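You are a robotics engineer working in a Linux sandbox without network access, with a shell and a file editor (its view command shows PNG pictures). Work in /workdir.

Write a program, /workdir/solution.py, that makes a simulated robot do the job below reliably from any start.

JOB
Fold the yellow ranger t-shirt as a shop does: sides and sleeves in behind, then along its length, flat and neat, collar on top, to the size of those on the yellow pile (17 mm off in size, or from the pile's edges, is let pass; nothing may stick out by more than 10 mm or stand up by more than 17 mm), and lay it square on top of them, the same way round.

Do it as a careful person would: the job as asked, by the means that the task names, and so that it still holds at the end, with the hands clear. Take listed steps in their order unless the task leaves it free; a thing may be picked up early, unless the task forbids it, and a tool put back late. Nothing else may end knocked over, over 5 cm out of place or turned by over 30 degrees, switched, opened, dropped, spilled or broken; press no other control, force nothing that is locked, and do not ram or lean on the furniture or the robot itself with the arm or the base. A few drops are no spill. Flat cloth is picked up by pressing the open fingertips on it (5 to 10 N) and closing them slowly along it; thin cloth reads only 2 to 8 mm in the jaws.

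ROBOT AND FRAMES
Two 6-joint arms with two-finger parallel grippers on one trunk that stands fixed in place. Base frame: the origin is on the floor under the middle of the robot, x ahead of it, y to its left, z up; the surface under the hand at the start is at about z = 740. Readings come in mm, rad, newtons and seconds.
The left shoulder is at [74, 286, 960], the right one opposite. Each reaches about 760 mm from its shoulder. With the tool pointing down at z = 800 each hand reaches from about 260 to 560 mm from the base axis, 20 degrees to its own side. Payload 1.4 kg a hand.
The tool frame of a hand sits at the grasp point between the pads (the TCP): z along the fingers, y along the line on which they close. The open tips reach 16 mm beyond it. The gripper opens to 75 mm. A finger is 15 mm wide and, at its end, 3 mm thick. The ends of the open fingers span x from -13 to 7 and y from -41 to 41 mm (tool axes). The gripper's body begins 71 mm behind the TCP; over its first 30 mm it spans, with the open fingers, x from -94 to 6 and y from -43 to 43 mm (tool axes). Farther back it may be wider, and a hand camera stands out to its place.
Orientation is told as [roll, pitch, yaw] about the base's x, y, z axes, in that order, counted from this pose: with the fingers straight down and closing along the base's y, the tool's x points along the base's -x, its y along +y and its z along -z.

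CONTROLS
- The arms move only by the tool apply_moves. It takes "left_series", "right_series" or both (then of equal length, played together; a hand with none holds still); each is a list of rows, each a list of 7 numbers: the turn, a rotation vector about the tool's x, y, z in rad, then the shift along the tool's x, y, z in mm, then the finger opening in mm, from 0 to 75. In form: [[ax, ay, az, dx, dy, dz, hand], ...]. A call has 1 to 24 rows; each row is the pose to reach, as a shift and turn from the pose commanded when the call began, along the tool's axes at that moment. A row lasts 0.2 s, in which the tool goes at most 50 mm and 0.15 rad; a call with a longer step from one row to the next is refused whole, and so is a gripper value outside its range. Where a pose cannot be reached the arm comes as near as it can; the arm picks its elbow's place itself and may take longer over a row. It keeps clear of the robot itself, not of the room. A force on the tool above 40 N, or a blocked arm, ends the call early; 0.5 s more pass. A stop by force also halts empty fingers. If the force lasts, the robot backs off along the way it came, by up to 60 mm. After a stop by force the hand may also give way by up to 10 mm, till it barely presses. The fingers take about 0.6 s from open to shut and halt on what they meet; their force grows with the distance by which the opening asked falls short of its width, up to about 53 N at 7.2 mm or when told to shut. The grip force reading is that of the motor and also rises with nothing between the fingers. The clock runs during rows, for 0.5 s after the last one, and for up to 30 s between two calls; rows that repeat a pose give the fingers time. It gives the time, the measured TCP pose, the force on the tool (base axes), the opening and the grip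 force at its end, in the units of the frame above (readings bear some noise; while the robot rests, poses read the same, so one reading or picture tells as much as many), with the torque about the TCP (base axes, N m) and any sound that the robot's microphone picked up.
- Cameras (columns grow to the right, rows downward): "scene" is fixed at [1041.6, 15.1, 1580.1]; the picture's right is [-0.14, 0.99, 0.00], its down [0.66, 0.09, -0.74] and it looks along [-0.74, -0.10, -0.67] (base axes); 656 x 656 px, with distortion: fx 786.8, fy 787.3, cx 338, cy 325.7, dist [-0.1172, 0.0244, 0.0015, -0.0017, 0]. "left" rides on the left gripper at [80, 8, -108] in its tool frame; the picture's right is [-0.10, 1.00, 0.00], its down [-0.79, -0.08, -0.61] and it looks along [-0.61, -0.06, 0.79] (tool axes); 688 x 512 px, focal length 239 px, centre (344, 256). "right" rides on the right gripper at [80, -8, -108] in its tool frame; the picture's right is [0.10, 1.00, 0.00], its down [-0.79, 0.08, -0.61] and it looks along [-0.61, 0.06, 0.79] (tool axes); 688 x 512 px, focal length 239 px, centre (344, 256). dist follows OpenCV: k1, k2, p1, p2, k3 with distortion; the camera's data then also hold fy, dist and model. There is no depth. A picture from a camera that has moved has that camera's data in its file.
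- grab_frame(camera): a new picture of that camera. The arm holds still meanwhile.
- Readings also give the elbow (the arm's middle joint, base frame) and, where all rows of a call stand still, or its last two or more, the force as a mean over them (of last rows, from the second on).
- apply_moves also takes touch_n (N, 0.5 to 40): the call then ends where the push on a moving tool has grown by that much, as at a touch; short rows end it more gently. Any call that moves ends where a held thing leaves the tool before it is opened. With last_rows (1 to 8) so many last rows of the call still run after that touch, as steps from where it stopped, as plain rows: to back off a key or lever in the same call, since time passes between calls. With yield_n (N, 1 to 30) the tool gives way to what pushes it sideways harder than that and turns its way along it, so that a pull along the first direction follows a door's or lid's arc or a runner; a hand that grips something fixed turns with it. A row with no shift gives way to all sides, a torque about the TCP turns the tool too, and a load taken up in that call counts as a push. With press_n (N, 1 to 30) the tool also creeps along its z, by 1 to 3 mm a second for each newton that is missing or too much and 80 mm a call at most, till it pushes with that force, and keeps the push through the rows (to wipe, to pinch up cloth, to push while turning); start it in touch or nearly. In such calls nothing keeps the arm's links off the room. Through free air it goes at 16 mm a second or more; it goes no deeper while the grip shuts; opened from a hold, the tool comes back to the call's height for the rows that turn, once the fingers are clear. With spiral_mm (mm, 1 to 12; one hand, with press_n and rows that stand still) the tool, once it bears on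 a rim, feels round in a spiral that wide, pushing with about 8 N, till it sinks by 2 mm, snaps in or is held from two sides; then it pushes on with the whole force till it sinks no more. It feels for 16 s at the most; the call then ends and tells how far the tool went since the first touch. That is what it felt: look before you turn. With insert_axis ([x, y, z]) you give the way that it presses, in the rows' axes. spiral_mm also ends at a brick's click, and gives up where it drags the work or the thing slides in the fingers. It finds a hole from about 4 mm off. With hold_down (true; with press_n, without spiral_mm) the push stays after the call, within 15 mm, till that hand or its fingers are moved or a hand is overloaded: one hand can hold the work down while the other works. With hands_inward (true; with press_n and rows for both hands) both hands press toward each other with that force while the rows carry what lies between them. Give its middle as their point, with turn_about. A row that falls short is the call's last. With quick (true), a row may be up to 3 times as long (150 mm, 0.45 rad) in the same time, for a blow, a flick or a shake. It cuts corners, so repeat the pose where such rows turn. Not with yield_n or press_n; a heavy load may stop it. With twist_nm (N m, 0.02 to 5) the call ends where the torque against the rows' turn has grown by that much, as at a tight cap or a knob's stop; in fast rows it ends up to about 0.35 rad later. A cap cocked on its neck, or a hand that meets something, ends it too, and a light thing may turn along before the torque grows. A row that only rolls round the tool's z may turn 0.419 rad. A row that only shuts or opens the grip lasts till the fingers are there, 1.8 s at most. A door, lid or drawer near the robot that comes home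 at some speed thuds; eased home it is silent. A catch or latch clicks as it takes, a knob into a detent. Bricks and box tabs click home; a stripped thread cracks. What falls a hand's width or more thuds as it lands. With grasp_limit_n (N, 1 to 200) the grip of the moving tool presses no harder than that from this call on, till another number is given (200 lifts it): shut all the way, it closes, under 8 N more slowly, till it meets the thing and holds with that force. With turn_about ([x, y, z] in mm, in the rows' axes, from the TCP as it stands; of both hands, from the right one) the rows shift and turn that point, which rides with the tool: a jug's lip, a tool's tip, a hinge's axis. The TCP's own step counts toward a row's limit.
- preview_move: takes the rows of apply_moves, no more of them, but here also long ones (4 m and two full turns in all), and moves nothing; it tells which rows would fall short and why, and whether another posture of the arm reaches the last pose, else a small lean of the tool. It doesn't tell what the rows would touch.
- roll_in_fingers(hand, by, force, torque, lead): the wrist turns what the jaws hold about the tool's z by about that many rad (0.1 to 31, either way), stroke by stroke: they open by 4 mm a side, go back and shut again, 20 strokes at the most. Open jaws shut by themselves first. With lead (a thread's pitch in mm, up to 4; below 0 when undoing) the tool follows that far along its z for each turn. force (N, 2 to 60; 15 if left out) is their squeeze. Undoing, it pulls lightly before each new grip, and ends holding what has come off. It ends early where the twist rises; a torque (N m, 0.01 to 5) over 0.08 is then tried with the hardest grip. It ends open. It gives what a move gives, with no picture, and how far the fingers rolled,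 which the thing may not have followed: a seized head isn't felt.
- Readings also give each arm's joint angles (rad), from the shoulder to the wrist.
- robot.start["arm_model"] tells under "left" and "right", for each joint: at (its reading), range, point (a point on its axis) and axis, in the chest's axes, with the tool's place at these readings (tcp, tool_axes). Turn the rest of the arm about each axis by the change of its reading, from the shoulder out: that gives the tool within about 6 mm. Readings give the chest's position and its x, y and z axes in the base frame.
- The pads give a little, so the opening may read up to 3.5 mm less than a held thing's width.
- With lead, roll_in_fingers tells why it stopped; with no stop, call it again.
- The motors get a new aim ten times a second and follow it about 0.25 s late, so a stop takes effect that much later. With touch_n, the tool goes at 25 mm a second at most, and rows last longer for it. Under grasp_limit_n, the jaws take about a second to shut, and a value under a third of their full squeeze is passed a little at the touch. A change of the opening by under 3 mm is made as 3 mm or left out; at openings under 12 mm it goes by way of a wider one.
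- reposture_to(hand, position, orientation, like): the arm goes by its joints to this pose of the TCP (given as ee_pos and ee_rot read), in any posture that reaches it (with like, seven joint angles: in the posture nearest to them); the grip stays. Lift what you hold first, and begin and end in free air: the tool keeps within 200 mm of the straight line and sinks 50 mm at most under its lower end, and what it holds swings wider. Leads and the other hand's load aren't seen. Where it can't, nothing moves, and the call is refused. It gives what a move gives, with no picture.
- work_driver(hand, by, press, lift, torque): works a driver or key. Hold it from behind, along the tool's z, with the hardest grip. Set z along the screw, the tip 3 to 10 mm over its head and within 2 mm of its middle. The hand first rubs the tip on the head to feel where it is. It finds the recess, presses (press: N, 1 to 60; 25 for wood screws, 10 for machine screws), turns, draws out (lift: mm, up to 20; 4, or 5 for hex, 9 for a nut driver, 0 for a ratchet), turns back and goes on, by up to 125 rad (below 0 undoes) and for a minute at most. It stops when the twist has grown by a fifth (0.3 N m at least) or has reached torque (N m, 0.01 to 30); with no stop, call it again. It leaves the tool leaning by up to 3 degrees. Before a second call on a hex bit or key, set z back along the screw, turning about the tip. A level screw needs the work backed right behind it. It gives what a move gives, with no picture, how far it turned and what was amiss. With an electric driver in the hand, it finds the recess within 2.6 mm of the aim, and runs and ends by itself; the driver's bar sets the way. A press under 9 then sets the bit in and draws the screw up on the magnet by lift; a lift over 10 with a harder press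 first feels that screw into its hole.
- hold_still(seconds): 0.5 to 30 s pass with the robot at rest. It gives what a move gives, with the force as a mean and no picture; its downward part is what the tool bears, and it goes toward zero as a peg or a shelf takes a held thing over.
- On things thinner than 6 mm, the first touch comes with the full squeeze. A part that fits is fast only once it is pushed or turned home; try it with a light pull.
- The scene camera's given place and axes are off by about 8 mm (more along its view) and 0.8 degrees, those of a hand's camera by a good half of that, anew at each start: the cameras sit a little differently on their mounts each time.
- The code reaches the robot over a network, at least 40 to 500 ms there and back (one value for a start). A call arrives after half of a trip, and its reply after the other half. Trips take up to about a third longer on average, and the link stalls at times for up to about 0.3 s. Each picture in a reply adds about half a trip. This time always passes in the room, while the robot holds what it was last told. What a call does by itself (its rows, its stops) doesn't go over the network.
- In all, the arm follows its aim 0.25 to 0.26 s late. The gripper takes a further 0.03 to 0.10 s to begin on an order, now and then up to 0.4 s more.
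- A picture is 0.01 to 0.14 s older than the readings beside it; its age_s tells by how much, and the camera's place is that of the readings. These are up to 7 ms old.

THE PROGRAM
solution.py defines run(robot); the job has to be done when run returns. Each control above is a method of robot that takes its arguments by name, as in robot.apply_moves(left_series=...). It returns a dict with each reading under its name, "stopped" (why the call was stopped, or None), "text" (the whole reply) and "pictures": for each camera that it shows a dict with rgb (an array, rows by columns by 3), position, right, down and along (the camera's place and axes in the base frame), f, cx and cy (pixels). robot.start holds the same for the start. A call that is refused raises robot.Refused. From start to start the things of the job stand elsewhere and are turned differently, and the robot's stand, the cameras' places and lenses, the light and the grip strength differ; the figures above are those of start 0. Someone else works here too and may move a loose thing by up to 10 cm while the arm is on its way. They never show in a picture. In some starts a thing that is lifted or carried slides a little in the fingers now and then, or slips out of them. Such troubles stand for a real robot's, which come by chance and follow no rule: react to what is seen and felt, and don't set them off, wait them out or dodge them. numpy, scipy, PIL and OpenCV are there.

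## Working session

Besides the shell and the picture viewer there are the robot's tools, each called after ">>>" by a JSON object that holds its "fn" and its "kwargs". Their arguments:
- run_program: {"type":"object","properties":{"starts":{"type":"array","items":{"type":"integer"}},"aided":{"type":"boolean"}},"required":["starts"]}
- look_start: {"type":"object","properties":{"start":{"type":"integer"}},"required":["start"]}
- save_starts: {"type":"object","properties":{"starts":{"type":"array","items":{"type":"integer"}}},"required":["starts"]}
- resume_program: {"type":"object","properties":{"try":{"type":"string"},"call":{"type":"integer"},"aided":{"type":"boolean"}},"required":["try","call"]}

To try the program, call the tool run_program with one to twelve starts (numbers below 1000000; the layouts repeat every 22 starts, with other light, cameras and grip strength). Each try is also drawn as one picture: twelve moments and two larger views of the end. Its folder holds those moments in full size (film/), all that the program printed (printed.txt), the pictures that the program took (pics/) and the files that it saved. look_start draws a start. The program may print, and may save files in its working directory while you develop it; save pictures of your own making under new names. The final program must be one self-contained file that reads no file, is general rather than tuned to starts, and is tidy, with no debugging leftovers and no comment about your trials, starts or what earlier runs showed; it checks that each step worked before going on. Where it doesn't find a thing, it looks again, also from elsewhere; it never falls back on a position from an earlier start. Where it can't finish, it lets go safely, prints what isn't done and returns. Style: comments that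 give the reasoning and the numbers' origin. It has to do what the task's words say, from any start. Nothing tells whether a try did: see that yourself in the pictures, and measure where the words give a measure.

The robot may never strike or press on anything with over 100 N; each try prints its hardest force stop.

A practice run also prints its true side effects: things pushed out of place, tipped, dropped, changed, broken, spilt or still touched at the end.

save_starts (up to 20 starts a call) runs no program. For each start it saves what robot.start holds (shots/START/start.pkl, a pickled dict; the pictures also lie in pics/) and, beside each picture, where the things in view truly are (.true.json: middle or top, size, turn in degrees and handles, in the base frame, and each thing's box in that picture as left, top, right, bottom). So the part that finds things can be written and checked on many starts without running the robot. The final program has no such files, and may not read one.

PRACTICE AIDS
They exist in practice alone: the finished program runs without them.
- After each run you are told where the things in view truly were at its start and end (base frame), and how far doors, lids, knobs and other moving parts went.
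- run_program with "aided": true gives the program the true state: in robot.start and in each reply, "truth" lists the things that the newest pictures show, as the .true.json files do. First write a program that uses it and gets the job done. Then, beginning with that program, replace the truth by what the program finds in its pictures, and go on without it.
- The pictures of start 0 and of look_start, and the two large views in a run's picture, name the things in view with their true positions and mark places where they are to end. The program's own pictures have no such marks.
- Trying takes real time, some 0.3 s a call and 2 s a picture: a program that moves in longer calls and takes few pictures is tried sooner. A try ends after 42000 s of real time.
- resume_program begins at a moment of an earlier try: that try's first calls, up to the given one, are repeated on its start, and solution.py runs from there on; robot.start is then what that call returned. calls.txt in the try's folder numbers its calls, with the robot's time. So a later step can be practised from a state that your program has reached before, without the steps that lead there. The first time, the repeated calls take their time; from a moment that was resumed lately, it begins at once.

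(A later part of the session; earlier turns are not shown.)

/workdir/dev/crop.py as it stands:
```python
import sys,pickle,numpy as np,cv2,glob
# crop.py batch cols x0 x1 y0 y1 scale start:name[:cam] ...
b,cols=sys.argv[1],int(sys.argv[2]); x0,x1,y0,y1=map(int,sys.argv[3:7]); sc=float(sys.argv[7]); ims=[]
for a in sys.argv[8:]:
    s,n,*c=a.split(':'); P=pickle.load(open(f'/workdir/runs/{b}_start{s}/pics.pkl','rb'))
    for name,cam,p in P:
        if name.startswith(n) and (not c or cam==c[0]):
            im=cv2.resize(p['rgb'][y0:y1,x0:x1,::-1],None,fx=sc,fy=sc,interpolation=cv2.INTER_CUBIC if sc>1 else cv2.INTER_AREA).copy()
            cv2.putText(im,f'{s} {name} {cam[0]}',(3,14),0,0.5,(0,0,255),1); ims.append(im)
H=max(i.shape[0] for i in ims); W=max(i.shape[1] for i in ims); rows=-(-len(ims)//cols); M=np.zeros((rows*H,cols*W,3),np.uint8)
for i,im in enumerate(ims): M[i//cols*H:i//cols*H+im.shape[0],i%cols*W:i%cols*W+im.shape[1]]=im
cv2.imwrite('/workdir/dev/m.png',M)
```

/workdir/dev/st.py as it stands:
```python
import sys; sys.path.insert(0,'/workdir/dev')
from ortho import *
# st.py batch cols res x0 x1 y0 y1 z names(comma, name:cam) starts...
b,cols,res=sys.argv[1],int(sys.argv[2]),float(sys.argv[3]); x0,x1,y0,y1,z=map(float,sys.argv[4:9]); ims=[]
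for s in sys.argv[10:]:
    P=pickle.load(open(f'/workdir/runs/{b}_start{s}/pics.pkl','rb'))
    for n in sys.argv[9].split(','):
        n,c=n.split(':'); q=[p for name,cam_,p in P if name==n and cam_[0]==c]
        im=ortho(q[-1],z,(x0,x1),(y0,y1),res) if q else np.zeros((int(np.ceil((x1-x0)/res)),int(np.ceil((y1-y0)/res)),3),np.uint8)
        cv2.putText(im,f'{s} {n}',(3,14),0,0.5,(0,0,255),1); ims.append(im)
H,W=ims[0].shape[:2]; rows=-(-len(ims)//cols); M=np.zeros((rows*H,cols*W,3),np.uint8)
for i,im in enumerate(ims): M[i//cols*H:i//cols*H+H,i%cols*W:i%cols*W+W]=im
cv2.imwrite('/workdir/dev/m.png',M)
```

```bash
cd /workdir; for s in 2884 2797 3096; do echo == $s; grep -v "find_shirt/jump\|park" runs/018_start$s/log.txt | cut -c1-170 | head -32; done; grep -v "jump" runs/018_start2952/log.txt; for s in 2884 2975 3262 2641 3113 3182; do grep -A14 Traceback runs/018_start$s/log.txt | grep " in " | awk '{printf "%s ", $NF}'; echo; done
```

```text
== 2884
  6.2 w   9 search (200,-52 -6.0) 0.7276732921600342
 17.5 w  26 shirt (182,-16 -5.7) seen 1.0 agree 0.9827044025157232
 21.4 w  30 find_pile/jump | r 327,-426,1034 e -6,1,-1 F -4,0,-4 g 75.0  
 21.4 w  31 pile search (344,-492 -30.0) 0.7587392330169678 [ 322.08599509 -479.002457  ]
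 21.4 w  31 pile (244,-449 -24.6) 213 x 179 [84.  5.]
 21.4 w  31 side 1 {1: 0, -1: 0}
 23.4 w  32 turn_over/jump | r 246,80,810 e 1,2,7 F -4,-5,2 g 75.0  
 23.4 w  33 REFUSED jump left [ 5.7035e+02  4.5290e+01  8.0300e+02 -1.0000e-01  3.9000e-01 -5.0000e-02] 0.049119072964658415 it found no way there; nothing moved
 27.0 w  35 turn_over/jump | l 498,144,858 e -72,99,55 F -4,3,0 g 75.0  ['left hand out of reach, approached as far as the arm can: row 14 (row 14: the arm would meet the
 28.3 w  36 pinch_up/pinch | r 245,80,779 e 0,2,6 F 0,1,1 g 45.9  
 29.2 w  37 pinch/settle | r 245,80,761 e 0,1,6 F 1,2,2 g 45.9  
 29.2 w  38 TRUE hover top 748.0 c [412,-39,742] own [[198,150,742],[165,-182,742],[501,-301,743],[551,201,743]] neck [614,-59,742] cor [[501,-301],[551,201],[198,150],[1
 30.2 w  46 pinch_up/pinch | r 245,78,751 e 0,1,8 F 0,0,1 g 45.9  
 31.4 w  70 pinch_up/pinch | r 245,78,748 e 0,2,5 F -2,-2,5 g 45.9  
 38.7 w 271 pinch_up/pinch | r 245,81,747 e -1,4,4 F -2,-5,10 g 3.4  
 39.7 w 304 pinch_up/pinch | r 243,78,751 e 3,0,-28 F 6,6,-2 g 3.4  
 39.7 w 304 PINCH right op 46 gap 3.4
 40.6 w 327 pinch_up/pinch | l 501,142,855 e -70,97,82 F -4,3,0 g 45.9  ['left hand out of reach, approached as far as the arm can: row 1 (row 1: the arm would meet the o
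 41.4 w 349 pinch/settle | l 501,142,855 e -70,97,100 F -4,2,-1 g 45.9  ['left hand out of reach, approached as far as the arm can: row 1 (row 1: the arm would meet the o
 41.4 w 353 TRUE hover top 764.0 c [407,-33,743] own [[199,128,742],[156,-158,742],[486,-295,742],[544,202,743]] neck [610,-57,742] cor [[486,-295],[544,202],[199,128],[1
 42.5 w 377 pinch_up/pinch | l 501,142,855 e -78,105,114 F -5,2,0 g 45.9  ['left hand out of reach, approached as far as the arm can: row 1 (row 1: the arm would meet the
 42.5 w 383 Traceback (most recent call last):
  File "solution.py", line 1037, in run
    job.turn_over()
    ~~~~~~~~~~~~~^^
  File "solution.py", line 801, in turn_over
    self.pinch_up(hand, k, 46)
    ~~~~~~~~~~~~~^^^^^^^^^^^^^
  File "solution.py", line 785, in pinch_up
    if self.rig.pinch(hand, k, opening + 6 * more, anchor, press=7 + 1.5 * more) >= least:
       ~~~~~~~~~~~~~~^^^^^^^^^^^^^^^^^^^^^^^^^^^^^^^^^^^^^^^^^^^^^^^^^^^^^^^^^^^
  File "solution.py", line 617, in pinch
== 2797
  6.1 w   8 search (232,124 -6.0) 0.6926945447921753
 16.3 w  24 shirt (215,91 -8.0) seen 1.0 agree 0.9299363057324841
 20.1 w  28 find_pile/jump | r 398,-288,1037 e 0,-2,0 F -7,-1,-6 g 75.0  
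 20.1 w  29 pile search (448,-316 -174.0) 0.6673351526260376 [ 416.19804742 -316.38214784]
 20.1 w  29 pile (338,-346 17.5) 211 x 177 [83.  4.]
 20.1 w  29 side 1 {1: 0, -1: 0}
 22.0 w  31 turn_over/jump | r 265,191,814 e -4,6,11 F 1,1,2 g 75.0  
 22.0 w  31 REFUSED jump left [ 6.0567e+02  1.3763e+02  8.0300e+02 -1.4000e-01  3.9000e-01 -6.0000e-02] 0.04151309299746657 it found no way there; nothing moved
 25.3 w  33 turn_over/jump | l 540,197,848 e -65,59,45 F -4,1,0 g 75.0  ['left hand out of reach, approached as far as the arm can: row 13 (row 13: the arm would meet the
 26.6 w  35 pinch_up/pinch | r 266,185,775 e -3,0,2 F -1,-2,1 g 46.0  
 27.3 w  35 pinch/settle | r 266,185,775 e -3,0,20 F -2,-3,1 g 46.0  ["right hand out of reach, approached as far as the arm can: row 1 (row 1: the arm would meet the rob
 27.3 w  36 TRUE hover top 749.0 c [441,60,742] own [[234,256,742],[189,-74,742],[520,-204,741],[587,295,743]] neck [642,33,742] cor [[520,-204],[587,295],[234,256],[189,
 28.2 w  38 pinch_up/pinch | r 266,185,775 e -5,0,34 F -2,-2,0 g 46.0  ["right hand out of reach, approached as far as the arm can: row 1 (row 1: the arm would meet the r
 29.0 w  38 pinch_up/pinch | r 266,185,775 e -5,0,34 F -1,-2,1 g 46.0  ["right hand out of reach, approached as far as the arm can: row 1 (row 1: the arm would meet the r
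 30.3 w  39 pinch_up/pinch | r 267,188,778 e -5,4,37 F 0,-2,0 g 39.1  ["right hand out of reach, approached as far as the arm can: row 1 (row 1: the arm would meet the ro
 31.5 w  41 pinch_up/pinch | r 268,188,778 e 0,0,0 F -1,-1,0 g 0.0  
 32.5 w  41 pinch_up/pinch | r 271,187,788 e -5,-1,-26 F -2,-4,-1 g 0.0  ['right hand out of reach, approached as far as the arm can: row 2 (row 2: the arm would meet the
 32.5 w  41 PINCH right op 46 gap 0.0
 33.7 w  43 turn_over/pinch_up | r 272,187,792 e -1,1,0 F -1,-4,0 g 46.4  
 34.5 w  43 pinch_up/pinch | r 269,183,776 e 0,-2,3 F 3,6,1 g 52.5  ["right hand out of reach, approached as far as the arm can: row 1 (row 1: the arm would meet the robo
 35.2 w  44 pinch/settle | r 269,182,775 e 0,-2,20 F 0,2,0 g 52.5  ["right hand out of reach, approached as far as the arm can: row 1 (row 1: the arm would meet the robot
 35.2 w  45 TRUE hover top 749.0 c [441,60,742] own [[234,256,742],[189,-74,742],[520,-204,741],[587,295,743]] neck [642,33,742] cor [[520,-204],[587,295],[234,256],[189,
 36.2 w  46 pinch_up/pinch | r 269,182,775 e 0,-4,34 F 1,2,1 g 52.5  ["right hand out of reach, approached as far as the arm can: row 1 (row 1: the arm would meet the rob
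 37.0 w  47 pinch_up/pinch | r 269,182,775 e 0,-4,34 F 1,2,1 g 52.5  ["right hand out of reach, approached as far as the arm can: row 1 (row 1: the arm would meet the rob
 38.2 w  48 pinch_up/pinch | r 269,182,775 e 0,-4,34 F 1,1,1 g 45.6  ["right hand out of reach, approached as far as the arm can: row 1 (row 1: the arm would meet the rob
 39.6 w  49 pinch_up/pinch | r 269,183,775 e 0,0,0 F 2,4,2 g 0.0  
 40.7 w  50 pinch_up/pinch | r 271,185,788 e -6,4,-23 F 1,4,0 g 0.0  ['right hand out of reach, approached as far as the arm can: row 2 (row 2: the arm would meet the oth
 40.7 w  50 PINCH right op 52 gap 0.0
 42.1 w  51 turn_over/pinch_up | r 271,185,791 e 0,0,-1 F -3,-6,0 g 46.0  
 43.4 w  53 pinch_up/pinch | r 267,182,774 e -2,-3,1 F 0,3,1 g 58.0  ["right hand out of reach, approached as far as the arm can: row 1 (row 1: the arm would meet the rob
 44.2 w  54 pinch/settle | r 267,182,774 e -2,-3,19 F 1,4,1 g 58.0  ["right hand out of reach, approached as far as the arm can: row 1 (row 1: the arm would meet the robo
 44.2 w  54 TRUE hover top 749.0 c [441,60,742] own [[234,256,742],[189,-74,742],[520,-204,741],[587,295,743]] neck [642,33,742] cor [[520,-204],[587,295],[234,256],[189,
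== 3096
  7.6 w  10 search (248,116 6.0) 0.783430278301239
 22.3 w  32 shirt (255,88 10.1) seen 1.0 agree 0.9799247176913425
 27.2 w  36 find_pile/jump | r 367,-357,1034 e -3,1,-2 F -6,0,-6 g 75.1  
 27.2 w  37 pile search (400,-420 -6.0) 0.7022953033447266 [ 372.02020202 -414.38383838]
 27.2 w  37 pile (288,-410 -6.7) 211 x 178 [84.  5.]
 27.2 w  37 side 1 {1: 0, -1: np.float64(-0.08879458075365164)}
 30.1 w  39 turn_over/jump | r 272,199,811 e -5,5,8 F 2,7,1 g 75.1  
 30.1 w  40 REFUSED jump left [6.1183e+02 2.5351e+02 8.0300e+02 1.8000e-01 3.5000e-01 5.0000e-02] 0.029292525073807953 it found no way there; nothing moved
 33.8 w  42 turn_over/jump | l 559,283,840 e -53,30,37 F -10,2,-1 g 75.1  ['left hand out of reach, approached as far as the arm can: row 12 (row 12: the arm would meet t
 35.4 w  44 pinch_up/pinch | r 274,195,773 e -3,1,0 F -2,-5,0 g 46.1  
 36.4 w  45 pinch/settle | r 275,198,773 e -2,5,18 F -2,0,1 g 46.1  ["right hand out of reach, approached as far as the arm can: row 1 (row 1: the arm would meet the robo
 36.4 w  46 TRUE hover top 749.0 c [479,128,742] own [[221,250,742],[282,-78,742],[637,-99,743],[546,397,743]] neck [678,165,742] cor [[282,-78],[637,-99],[546,397],[221,
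 38.1 w  47 pinch_up/pinch | r 275,198,773 e -3,8,32 F 0,-1,2 g 46.1  ["right hand out of reach, approached as far as the arm can: row 1 (row 1: the arm would meet the ro
 39.2 w  48 pinch_up/pinch | r 275,198,773 e -3,8,32 F -1,-1,1 g 46.1  ["right hand out of reach, approached as far as the arm can: row 1 (row 1: the arm would meet the r
 40.4 w  49 pinch_up/pinch | r 275,198,773 e -4,8,32 F -1,-2,1 g 38.9  ["right hand out of reach, approached as far as the arm can: row 1 (row 1: the arm would meet the r
 42.1 w  50 pinch_up/pinch | r 275,197,771 e 0,-1,-2 F -3,-6,0 g 0.0  
 43.4 w  51 pinch_up/pinch | r 283,200,805 e 0,1,-4 F -4,-12,-1 g 0.0  
 43.4 w  51 PINCH right op 46 gap 0.0
 43.4 w  51 PATH slack r -0.05 s [283. 199. 809.] [11. 17.  4.]
 44.9 w  53 turn_over/pinch_up | r 283,199,805 e 0,-1,-5 F -3,-7,0 g 45.8  
 46.1 w  54 pinch_up/pinch | r 277,188,765 e -1,-6,-8 F 1,0,1 g 51.6  
 47.2 w  55 pinch/settle | r 276,188,765 e -1,-5,10 F 3,6,2 g 51.6  ["right hand out of reach, approached as far as the arm can: row 1 (row 1: the arm would meet the robo
 47.2 w  56 TRUE hover top 749.0 c [479,128,742] own [[221,250,742],[282,-78,742],[637,-99,743],[546,397,743]] neck [678,165,742] cor [[282,-78],[637,-99],[546,397],[221,
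 48.9 w  58 pinch_up/pinch | r 276,188,765 e -3,-10,24 F 2,6,1 g 51.6  ["right hand out of reach, approached as far as the arm can: row 1 (row 1: the arm would meet the r
 50.0 w  58 pinch_up/pinch | r 276,188,765 e -3,-10,24 F 3,6,2 g 51.6  ["right hand out of reach, approached as far as the arm can: row 1 (row 1: the arm would meet the r
 51.7 w  60 pinch_up/pinch | r 275,188,765 e -3,-10,24 F 2,3,2 g 45.8  ["right hand out of reach, approached as far as the arm can: row 1 (row 1: the arm would meet the r
 53.1 w  62 pinch_up/pinch | r 276,188,765 e 0,0,0 F 0,-2,1 g 0.0  
 54.4 w  63 pinch_up/pinch | r 284,194,807 e 1,5,6 F -6,-14,-1 g 0.0  
 54.4 w  63 PINCH right op 52 gap 0.0
 54.4 w  63 PATH slack r -0.06 s [285. 190. 811.] [10. 16.  2.]
 56.1 w  64 turn_over/pinch_up | r 284,194,806 e -1,3,-5 F -3,-8,0 g 45.8  
 57.5 w  66 pinch_up/pinch | r 280,191,768 e 3,-3,-5 F 5,13,3 g 57.7  ["right hand out of reach, approached as far as the arm can: row 2 (row 2: the arm would meet the ro
  6.7 w   9 search (183,-100 0.0) 0.8373605608940125
 18.8 w  26 shirt (193,-95 1.0) seen 1.0 agree 0.959792477302205
 22.9 w  32 pile search (304,-412 -6.0) 0.7035410404205322 [ 272.49764151 -406.58726415]
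 22.9 w  32 pile (301,-315 86.9) -8 x 211 [-93.  24.]
 24.7 w  34 pile search (304,-412 -6.0) 0.7271777987480164 [ 272.73063584 -407.03583815]
 24.7 w  34 pile (305,-306 85.3) -18 x 212 [-104.   24.]
 28.1 w  40 pile search (304,-412 -6.0) 0.7176432013511658 [ 273.39742087 -405.55451348]
 28.1 w  40 pile (304,-311 85.6) -11 x 211 [-97.  23.]
 30.2 w  43 pile search (288,-412 -6.0) 0.43094512820243835 [ 283.93207547 -412.27924528]
 30.2 w  43 Traceback (most recent call last):
  File "solution.py", line 1036, in run
    job.find_pile(job.shirt.world((SHIRT - [220, 0]) * 1.1 + [220, 0]))
    ~~~~~~~~~~~~~^^^^^^^^^^^^^^^^^^^^^^^^^^^^^^^^^^^^^^^^^^^^^^^^^^^^^^
  File "solution.py", line 756, in find_pile
    raise Failed('the pile was not found')
<run_path>.Failed: the pile was not found

run turn_over pinch_up pinch play 
run turn_over pinch_up pinch play 
run turn_over pinch_up pinch play 
run lay_on_pile 0)]}) play call _answer 
run lay_on_pile 0)]}) play call _answer 
run lay_on_pile 0)]}) play call _answer 
```

```bash
cd /workdir; f(){ grep -v "find_shirt/jump\|park\|TRUE hover\|^  File\|^    " runs/018_start$1/log.txt | sed 's/out of reach, approached as far as the arm can//; s/ cor .*//' | cut -c1-${2:-190}; }; f 3165 | sed -n '6,26p'; echo; f 2694 | tail -12; for s in 2641 3113 3182; do echo == $s; f $s 230| grep -v "|.*  $" | grep -v "^ *[0-9.]* w *[0-9]* *search\|pile search"; done
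```

```text
 18.8 w  28 side -1 {1: np.float64(-0.0469131936194259), -1: 0}
 20.7 w  29 turn_over/jump | l 342,-141,804 e -2,-5,1 F 3,-5,1 g 75.0  
 20.7 w  29 REFUSED jump right [ 6.8259e+02 -1.6574e+02  8.0300e+02 -9.0000e-02  7.2000e-01 -5.0000e-02] 0.04807385023087932 it found no way there; nothing moved
 24.0 w  32 turn_over/jump | r 657,-192,828 e -26,-27,25 F -7,-2,0 g 75.0  ['right hand : row 13 (row 13: the arm would meet the other arm; s']
 25.2 w  33 pinch_up/pinch | l 345,-138,775 e 1,-1,2 F -4,8,-1 g 45.9  
 26.0 w  34 pinch/settle | l 345,-138,758 e 1,-2,3 F -1,1,2 g 45.9  
 26.9 w  37 pinch_up/pinch | l 343,-136,745 e 0,0,0 F 2,-3,0 g 45.9  
 28.1 w  55 pinch_up/pinch | l 344,-138,740 e 1,-2,-4 F 4,-6,1 g 45.9  
 35.8 w 254 pinch_up/pinch | l 345,-141,737 e 1,-6,-8 F -4,5,10 g 4.0  
 36.8 w 283 pinch_up/pinch | l 345,-140,749 e 0,-4,-31 F 0,0,1 g 4.0  
 36.8 w 283 PINCH left op 46 gap 4.0
 38.0 w 308 pinch_up/pinch | r 678,-172,786 e -5,-7,13 F -8,-3,0 g 45.9  ['right hand : row 3 (row 3: the arm would meet the other arm; sho']
 38.8 w 332 pinch/settle | r 679,-172,784 e -4,-6,29 F -5,-2,1 g 45.9  ['right hand : row 1 (row 1: the arm would meet the other arm; sho']
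 39.6 w 356 pinch_up/pinch | r 679,-171,784 e -7,-10,43 F -7,-2,1 g 45.9  ['right hand : row 1 (row 1: the arm would meet the other arm; sho']
 40.4 w 376 pinch_up/pinch | r 679,-171,784 e -7,-10,43 F -5,-2,2 g 45.9  ["right hand : row 1 (row 1: the arm would meet the robot's body; "]
 41.2 w 397 pinch_up/pinch | r 681,-171,785 e -6,-10,44 F -1,0,1 g 39.1  ["right hand : row 1 (row 1: the arm would meet the robot's body; "]
 42.4 w 430 pinch_up/pinch | r 681,-171,785 e 0,0,-1 F -7,-2,1 g 0.0  
 43.1 w 444 pinch_up/pinch | r 683,-171,787 e -14,2,-34 F -13,-4,1 g 0.0  ['right hand : row 1 (row 1: the arm would meet the other arm; sho']
 43.1 w 444 PINCH right op 46 gap 0.0
 44.3 w 466 turn_over/pinch_up | r 683,-171,787 e -2,0,-4 F -6,-3,0 g 45.6  
 45.6 w 513 pinch_up/pinch | r 684,-171,787 e 1,-5,14 F -8,-3,0 g 51.5  ['right hand : row 1 (row 1: the arm would meet the other arm; sho']

 46.6 w 563 held 3.6 4.0
 52.2 w 695 run/turn_over | l 355,161,891 e -2,2,-4 F -3,1,1 g 3.6 | r 407,-174,888 e -8,2,-7 F -8,-1,-2 g 3.6  
 54.4 w 745 run/turn_over | l 534,193,748 e -1,3,2 F -12,3,2 g 3.6 | r 590,-138,749 e -4,7,3 F -3,0,4 g 3.6  
 55.5 w 772 turn_over/release | l 548,196,746 e -1,3,0 F -14,5,1 g 27.7 | r 620,-132,765 e 11,10,18 F -5,0,7 g 27.7  
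 57.0 w 799 turn_over/release | l 551,199,809 e -4,5,-17 F 11,-4,-1 g 27.7 | r 599,-139,801 e -15,2,-27 F 13,3,0 g 27.7  
 59.7 w 802 cloth_seen/jump | r 333,-76,1054 e 7,2,7 F 1,0,2 g 27.7  
 61.9 w 803 fold_second_side/cloth_seen | r 331,-78,1049 e 5,0,3 F 0,-1,0 g 74.9  
 61.9 w 804 TRUE S top 762.0 c [459,-20,745] own [[293,189,742],[483,211,753],[447,-133,746],[401,-156,741]] neck [510,-209,742]
 61.9 w 804 after S (456,225 -81.5) seen 0.4233409610983982 first [98. 94.] tip [350. 177.]
 61.9 w 804 Traceback (most recent call last):
<run_path>.Failed: the shirt did not come to lie flat on its face

== 2641
 21.4 w  30 shirt (271,-92 11.9) seen 1.0 agree 0.956882255389718
 26.0 w  36 pile (268,-542 29.5) 210 x 188 [83.  3.]
 26.0 w  36 side 1 {1: 0, -1: 0}
 45.1 w 338 PINCH right op 46 gap 4.0
 59.7 w 781 PINCH left op 46 gap 4.7
 65.2 w 898 held 4.0 4.3
 78.8 w1106 TRUE S top 765.0 c [465,22,745] own [[488,-216,751],[293,-177,742],[281,179,741],[458,136,746]] neck [538,206,742]
 78.8 w1106 after S (458,-207 78.7) seen 0.5131578947368421 first [96. 88.] tip [337. 253.]
 83.0 w1110 edge right -1.3646486287339599
 92.2 w1184 PINCH right op 40 gap 3.1
 92.2 w1189 edge left 9.063320923481088
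101.7 w1326 PINCH left op 40 gap 3.1
113.1 w1453 strip (447,-212 79.4) 427 x 197 [(97, -99), (99, -99), (92, -96)]
113.1 w1453 TRUE B top 766.0 c [484,12,747] own [[482,-224,752],[406,-189,766],[531,103,764],[452,132,745]] neck [531,206,742]
132.1 w1627 strip (681,-17 185.1) 432 x 193 [(98, -99), (97, -97), (94, -95)]
132.1 w1627 TRUE R top 763.0 c [448,-38,747] own [[675,23,754],[669,-60,760],[346,-17,763],[339,-102,745]] neck [248,-46,742]
132.1 w1627 HVAR 28 18 140 40 80 14 15 25
136.6 w1632 edge left -7.283168756573424
136.6 w1633 edge right -6.419543482872229
146.3 w1743 PINCH left op 40 gap 2.5
155.1 w1925 PINCH right op 40 gap 2.8
155.1 w1930 TRUE heldH top 777.0 c [445,-36,748] own [[671,26,753],[665,-58,759],[343,-12,759],[336,-100,746]] neck [248,-46,746]
159.2 w2039 TRUE halfH top 848.0 c [416,-43,759] own [[593,12,755],[584,-72,759],[384,-19,749],[384,-96,762]] neck [404,-37,833]
159.2 w2039 drawn [-8.795134715276149, -5.753239265627705]
171.2 w2191 pile (267,-543 29.2) 210 x 188 [83.  3.]
173.5 w2193 packet (405,-53 6.3) 207 x 204
173.5 w2193 TRUE H top 777.0 c [493,-39,752] own [[612,14,751],[607,-72,755],[490,-8,745],[504,-87,752]] neck [584,-29,746]
173.5 w2193 MODE kite 45 0
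173.5 w2193 OPT [10.  0. 45.] 0.12
181.7 w2201 TRUE under top 777.0 c [493,-39,752] own [[612,14,751],[607,-72,755],[490,-8,745],[504,-87,752]] neck [584,-29,746]
181.7 w2202 Traceback (most recent call last):
Refused: row 1 steps farther than a row can; nothing moved

== 3113
 18.2 w  26 shirt (295,30 15.5) seen 1.0 agree 0.9769335142469471
 22.3 w  30 pile (264,-329 -9.9) 214 x 177 [85.  4.]
 22.3 w  30 side 1 {1: 0, -1: np.float64(-0.2611535291350242)}
 24.3 w  32 REFUSED jump left [6.3499e+02 2.2797e+02 8.0300e+02 2.7000e-01 4.6000e-01 1.3000e-01] 0.008329660774323884 it found no way there; nothing moved
 28.2 w  35 turn_over/jump | l 629,232,815 e -6,4,12 F -9,3,1 g 75.0  ['left hand : row 15 (row 15: the arm would meet the other arm; sh']
 42.0 w 311 PINCH right op 46 gap 3.6
 55.7 w 655 PINCH left op 46 gap 4.5
 60.9 w 774 held 3.6 4.5
 73.1 w 965 TRUE S top 768.0 c [458,69,744] own [[481,-170,748],[287,-131,742],[271,218,741],[455,181,746]] neck [526,255,742]
 73.1 w 965 after S (452,-165 78.5) seen 0.5503432494279176 first [97. 92.] tip [334. 254.]
 76.6 w 969 edge right 4.418899276095331
 84.5 w1058 PINCH right op 40 gap 2.7
 84.5 w1061 edge left 6.10005592251814
 92.3 w1183 PINCH left op 40 gap 3.3
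102.4 w1279 strip (445,-166 78.6) 425 x 198 [(100, -99), (98, -99), (94, -89)]
102.4 w1279 TRUE B top 769.0 c [479,59,747] own [[475,-174,748],[393,-147,755],[535,149,764],[449,176,745]] neck [519,252,742]
118.7 w1463 strip (681,29 185.0) 429 x 189 [(99, -97), (95, -95), (93, -91)]
118.7 w1463 TRUE R top 771.0 c [449,10,747] own [[674,68,748],[672,-15,755],[340,38,762],[342,-53,745]] neck [249,-6,742]
118.7 w1463 HVAR 22 18 140 40 110 14 15 25
122.4 w1468 edge left -22.51706628044661
122.4 w1469 edge right -4.615515639444768
130.4 w1592 PINCH left op 34 gap 4.2
137.7 w1726 PINCH right op 34 gap 0.6
146.2 w1939 PINCH right op 40 gap 3.6
146.2 w1946 TRUE heldH top 779.0 c [447,8,747] own [[670,68,748],[669,-15,755],[341,37,762],[340,-55,745]] neck [257,-4,762]
149.9 w2041 TRUE halfH top 867.0 c [429,3,768] own [[592,52,749],[588,-32,756],[427,32,769],[413,-47,792]] neck [399,6,861]
149.9 w2041 drawn [-1.508682070980062, -9.316993519140365]
160.5 w2209 pile (263,-329 -10.2) 214 x 178 [85.  4.]
162.3 w2212 packet (405,-4 5.1) 201 x 197
162.3 w2212 TRUE H top 788.0 c [495,6,752] own [[596,56,748],[598,-28,754],[490,45,747],[525,-35,755]] neck [561,16,771]
162.3 w2212 MODE kite 60 0
162.3 w2212 OPT [40.  0. 45.] 0.51
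169.5 w2219 TRUE under top 788.0 c [495,6,752] own [[596,56,748],[598,-28,754],[490,45,747],[525,-35,755]] neck [561,16,771]
169.5 w2219 Traceback (most recent call last):
Refused: row 1 steps farther than a row can; nothing moved

== 3182
 23.6 w  30 shirt (311,49 10.6) seen 1.0 agree 0.9758269720101781
 28.8 w  35 pile (285,-302 6.1) 215 x 178 [86.  4.]
 28.8 w  35 side 1 {1: 0, -1: np.float64(-0.30648720639506793)}
 31.6 w  37 REFUSED jump left [6.6644e+02 2.1759e+02 8.0300e+02 1.9000e-01 5.5000e-01 9.0000e-02] 0.024900033302068324 it found no way there; nothing moved
 52.1 w 303 PINCH right op 46 gap 3.8
 66.5 w 682 PATH slack l -0.08 s [682. 219. 777.] [11. 29.  5.]
 68.1 w 724 PINCH left op 46 gap 4.0
 73.7 w 859 held 3.8 4.0
 87.3 w1072 TRUE S top 760.0 c [463,119,744] own [[488,-120,748],[289,-78,742],[280,267,741],[459,230,747]] neck [531,306,742]
 87.3 w1072 after S (449,-113 77.7) seen 0.5451945080091534 first [97. 94.] tip [336. 252.]
 91.7 w1077 edge right 0.15138079511992908
102.1 w1160 PINCH right op 40 gap 2.3
113.6 w1278 PINCH right op 46 gap 2.3
125.6 w1411 PINCH right op 52 gap 3.6
125.6 w1422 edge left 7.5437551766763695
135.9 w1575 PINCH left op 40 gap 3.1
148.0 w1694 strip (435,-122 77.3) 428 x 186 [(88, -88), (93, -94), (95, -93)]
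148.0 w1694 TRUE B top 767.0 c [480,105,747] own [[464,-128,752],[393,-89,766],[546,206,764],[450,221,746]] neck [522,298,742]
167.7 w1875 strip (679,65 182.9) 430 x 186 [(88, -90), (92, -93), (94, -92)]
167.7 w1875 TRUE R top 767.0 c [446,56,746] own [[675,103,751],[657,33,767],[321,92,757],[342,-5,746]] neck [247,44,742]
167.7 w1875 HVAR 28 26 170 50 120 14 25 20
172.5 w1880 edge left -4.409887665798215
172.5 w1882 edge right 2.7246822173962717
183.5 w2029 PINCH left op 40 gap 2.5
193.2 w2216 PINCH right op 40 gap 3.4
193.2 w2237 TRUE heldH top 771.0 c [441,54,747] own [[670,102,751],[652,31,767],[319,91,758],[337,-6,746]] neck [253,46,754]
198.0 w2332 TRUE halfH top 875.0 c [407,51,772] own [[557,94,751],[539,22,767],[421,90,797],[403,-2,791]] neck [390,55,862]
198.0 w2332 drawn [-41.82003870534611, -43.33980064855067]
211.2 w2431 pile (285,-304 5.8) 214 x 178 [86.  4.]
213.8 w2435 packet (361,49 2.7) 198 x 194
213.8 w2435 TRUE H top 781.0 c [452,54,752] own [[557,97,750],[545,39,750],[473,97,749],[468,3,757]] neck [549,66,748]
213.8 w2435 MODE kite 45 0
213.8 w2435 OPT [40.  0. 45.] 0.39
222.8 w2445 TRUE under top 781.0 c [452,54,752] own [[557,97,750],[545,39,750],[473,97,749],[468,3,757]] neck [549,66,748]
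222.8 w2446 Traceback (most recent call last):
Refused: row 1 steps farther than a row can; nothing moved
```

```bash
cd /workdir; python3 dev/st.py 018 5 1.6 180 720 -260 330 750 S:r,B:r,R:r,halfH:r,H:r 2641 3113 3182 2694
```

```text
(no output)
```

View /workdir/dev/m.png

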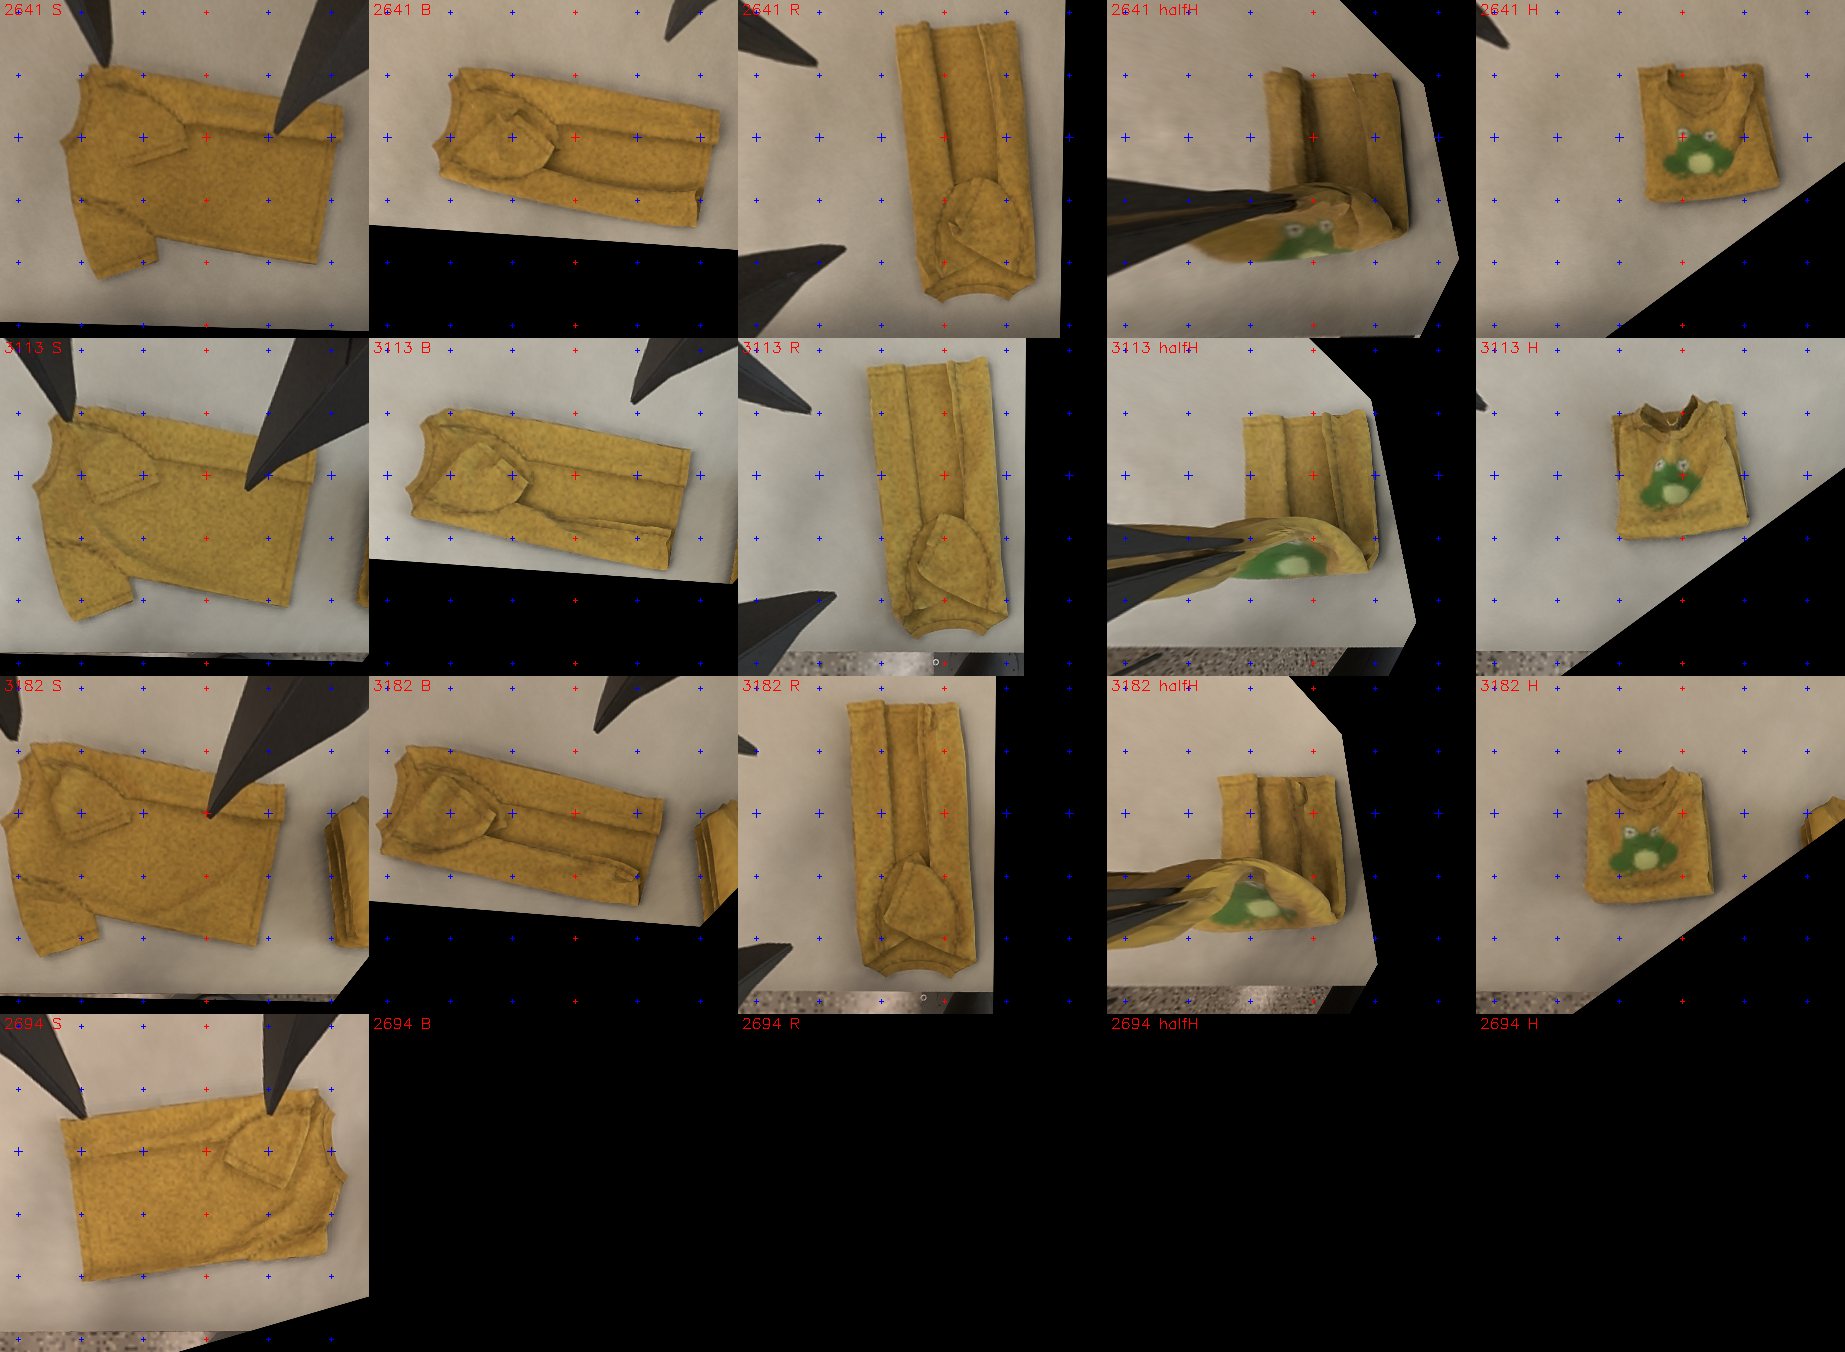

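```bash
cd /workdir; for s in 2641 3113 3182; do grep -A8 OPT runs/018_start$s/log.txt | cut -c1-200 | grep -v "TRUE\|Traceb\|File"; done; grep -B1 -A3 "held" runs/018_start2694/log.txt | cut -c1-200; python3 dev/crop.py 018 3 0 688 0 512 0.8 2641:under 3113:under 3182:under; ls runs/018_start2694/film; cat runs/018_start3182/calls.txt | tail -8 | cut -c1-250
```

```text
173.5 w2193 OPT [10.  0. 45.] 0.12
176.3 w2195 lay_on_pile/jump | r 411,-127,821 e -1,3,-3 F 3,2,0 g 75.0  
177.6 w2196 lay_on_pile/touch_down | r 412,-127,777 e 0,3,3 F 0,0,4 g 60.1  
179.3 w2197 lay_on_pile/touch_down | r 412,-126,759 e 1,4,17 F -11,-6,20 g 59.5  
180.3 w2199 lay_on_pile/touch_down | r 412,-127,760 e 0,4,4 F -1,-1,-4 g 59.8  
181.7 w2200 run/lay_on_pile | r 414,-125,760 e -43,-8,4 F -1,0,0 g 60.1 stopped in row 3 (right hand): the force on the tool passed its limit  
162.3 w2212 OPT [40.  0. 45.] 0.51
164.6 w2214 lay_on_pile/jump | r 416,-104,819 e 1,0,-5 F 6,3,-3 g 74.7  
165.7 w2214 lay_on_pile/touch_down | r 417,-104,777 e 2,1,3 F 0,0,3 g 59.7  
167.2 w2216 lay_on_pile/touch_down | r 416,-103,761 e 1,1,19 F -8,-9,19 g 59.4  
168.2 w2217 lay_on_pile/touch_down | r 416,-103,762 e 1,2,3 F 0,-2,0 g 59.7  
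169.5 w2218 run/lay_on_pile | r 422,-99,761 e -33,-35,3 F -1,0,1 g 59.7 stopped in row 4 (right hand): the force on the tool passed its limit  
213.8 w2435 OPT [40.  0. 45.] 0.39
216.9 w2437 lay_on_pile/jump | r 367,-49,821 e 0,1,-3 F 4,4,-2 g 75.1  
218.3 w2438 lay_on_pile/touch_down | r 370,-47,778 e 3,3,3 F 1,1,4 g 59.9  
220.2 w2440 lay_on_pile/touch_down | r 370,-46,760 e 3,4,17 F -4,-5,13 g 59.8  
221.3 w2441 lay_on_pile/touch_down | r 370,-46,761 e 3,3,4 F 1,-1,-4 g 59.9  
222.8 w2444 run/lay_on_pile | r 374,-43,761 e -24,-22,4 F 1,0,0 g 59.9 stopped in row 3 (right hand): the force on the tool passed its limit  
 46.6 w 563 run/turn_over | l 339,-173,758 e 178,-298,-350 F -2,0,1 g 3.6 | r 663,-228,747 e 443,-18,-361 F -6,-1,1 g 4.0  ['left hand out of reach, approached as far as the arm can: row 1 (row 1: the
 46.6 w 563 held 3.6 4.0
 52.2 w 695 run/turn_over | l 355,161,891 e -2,2,-4 F -3,1,1 g 3.6 | r 407,-174,888 e -8,2,-7 F -8,-1,-2 g 3.6  
 54.4 w 745 run/turn_over | l 534,193,748 e -1,3,2 F -12,3,2 g 3.6 | r 590,-138,749 e -4,7,3 F -3,0,4 g 3.6  
 55.5 w 772 turn_over/release | l 548,196,746 e -1,3,0 F -14,5,1 g 27.7 | r 620,-132,765 e 11,10,18 F -5,0,7 g 27.7  
00_0s.png
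01_6s.png
02_12s.png
03_12s.png
04_18s.png
05_25s.png
06_37s.png
07_45s.png
08_52s.png
09_52s.png
10_58s.png
11_62s.png
128 213.8 s reposture_to
129 214.3 s grab_frame
130 216.9 s reposture_to
131 218.3 s apply_moves
132 220.2 s apply_moves
133 221.3 s apply_moves
134 222.8 s apply_moves
135 223.3 s grab_frame
```

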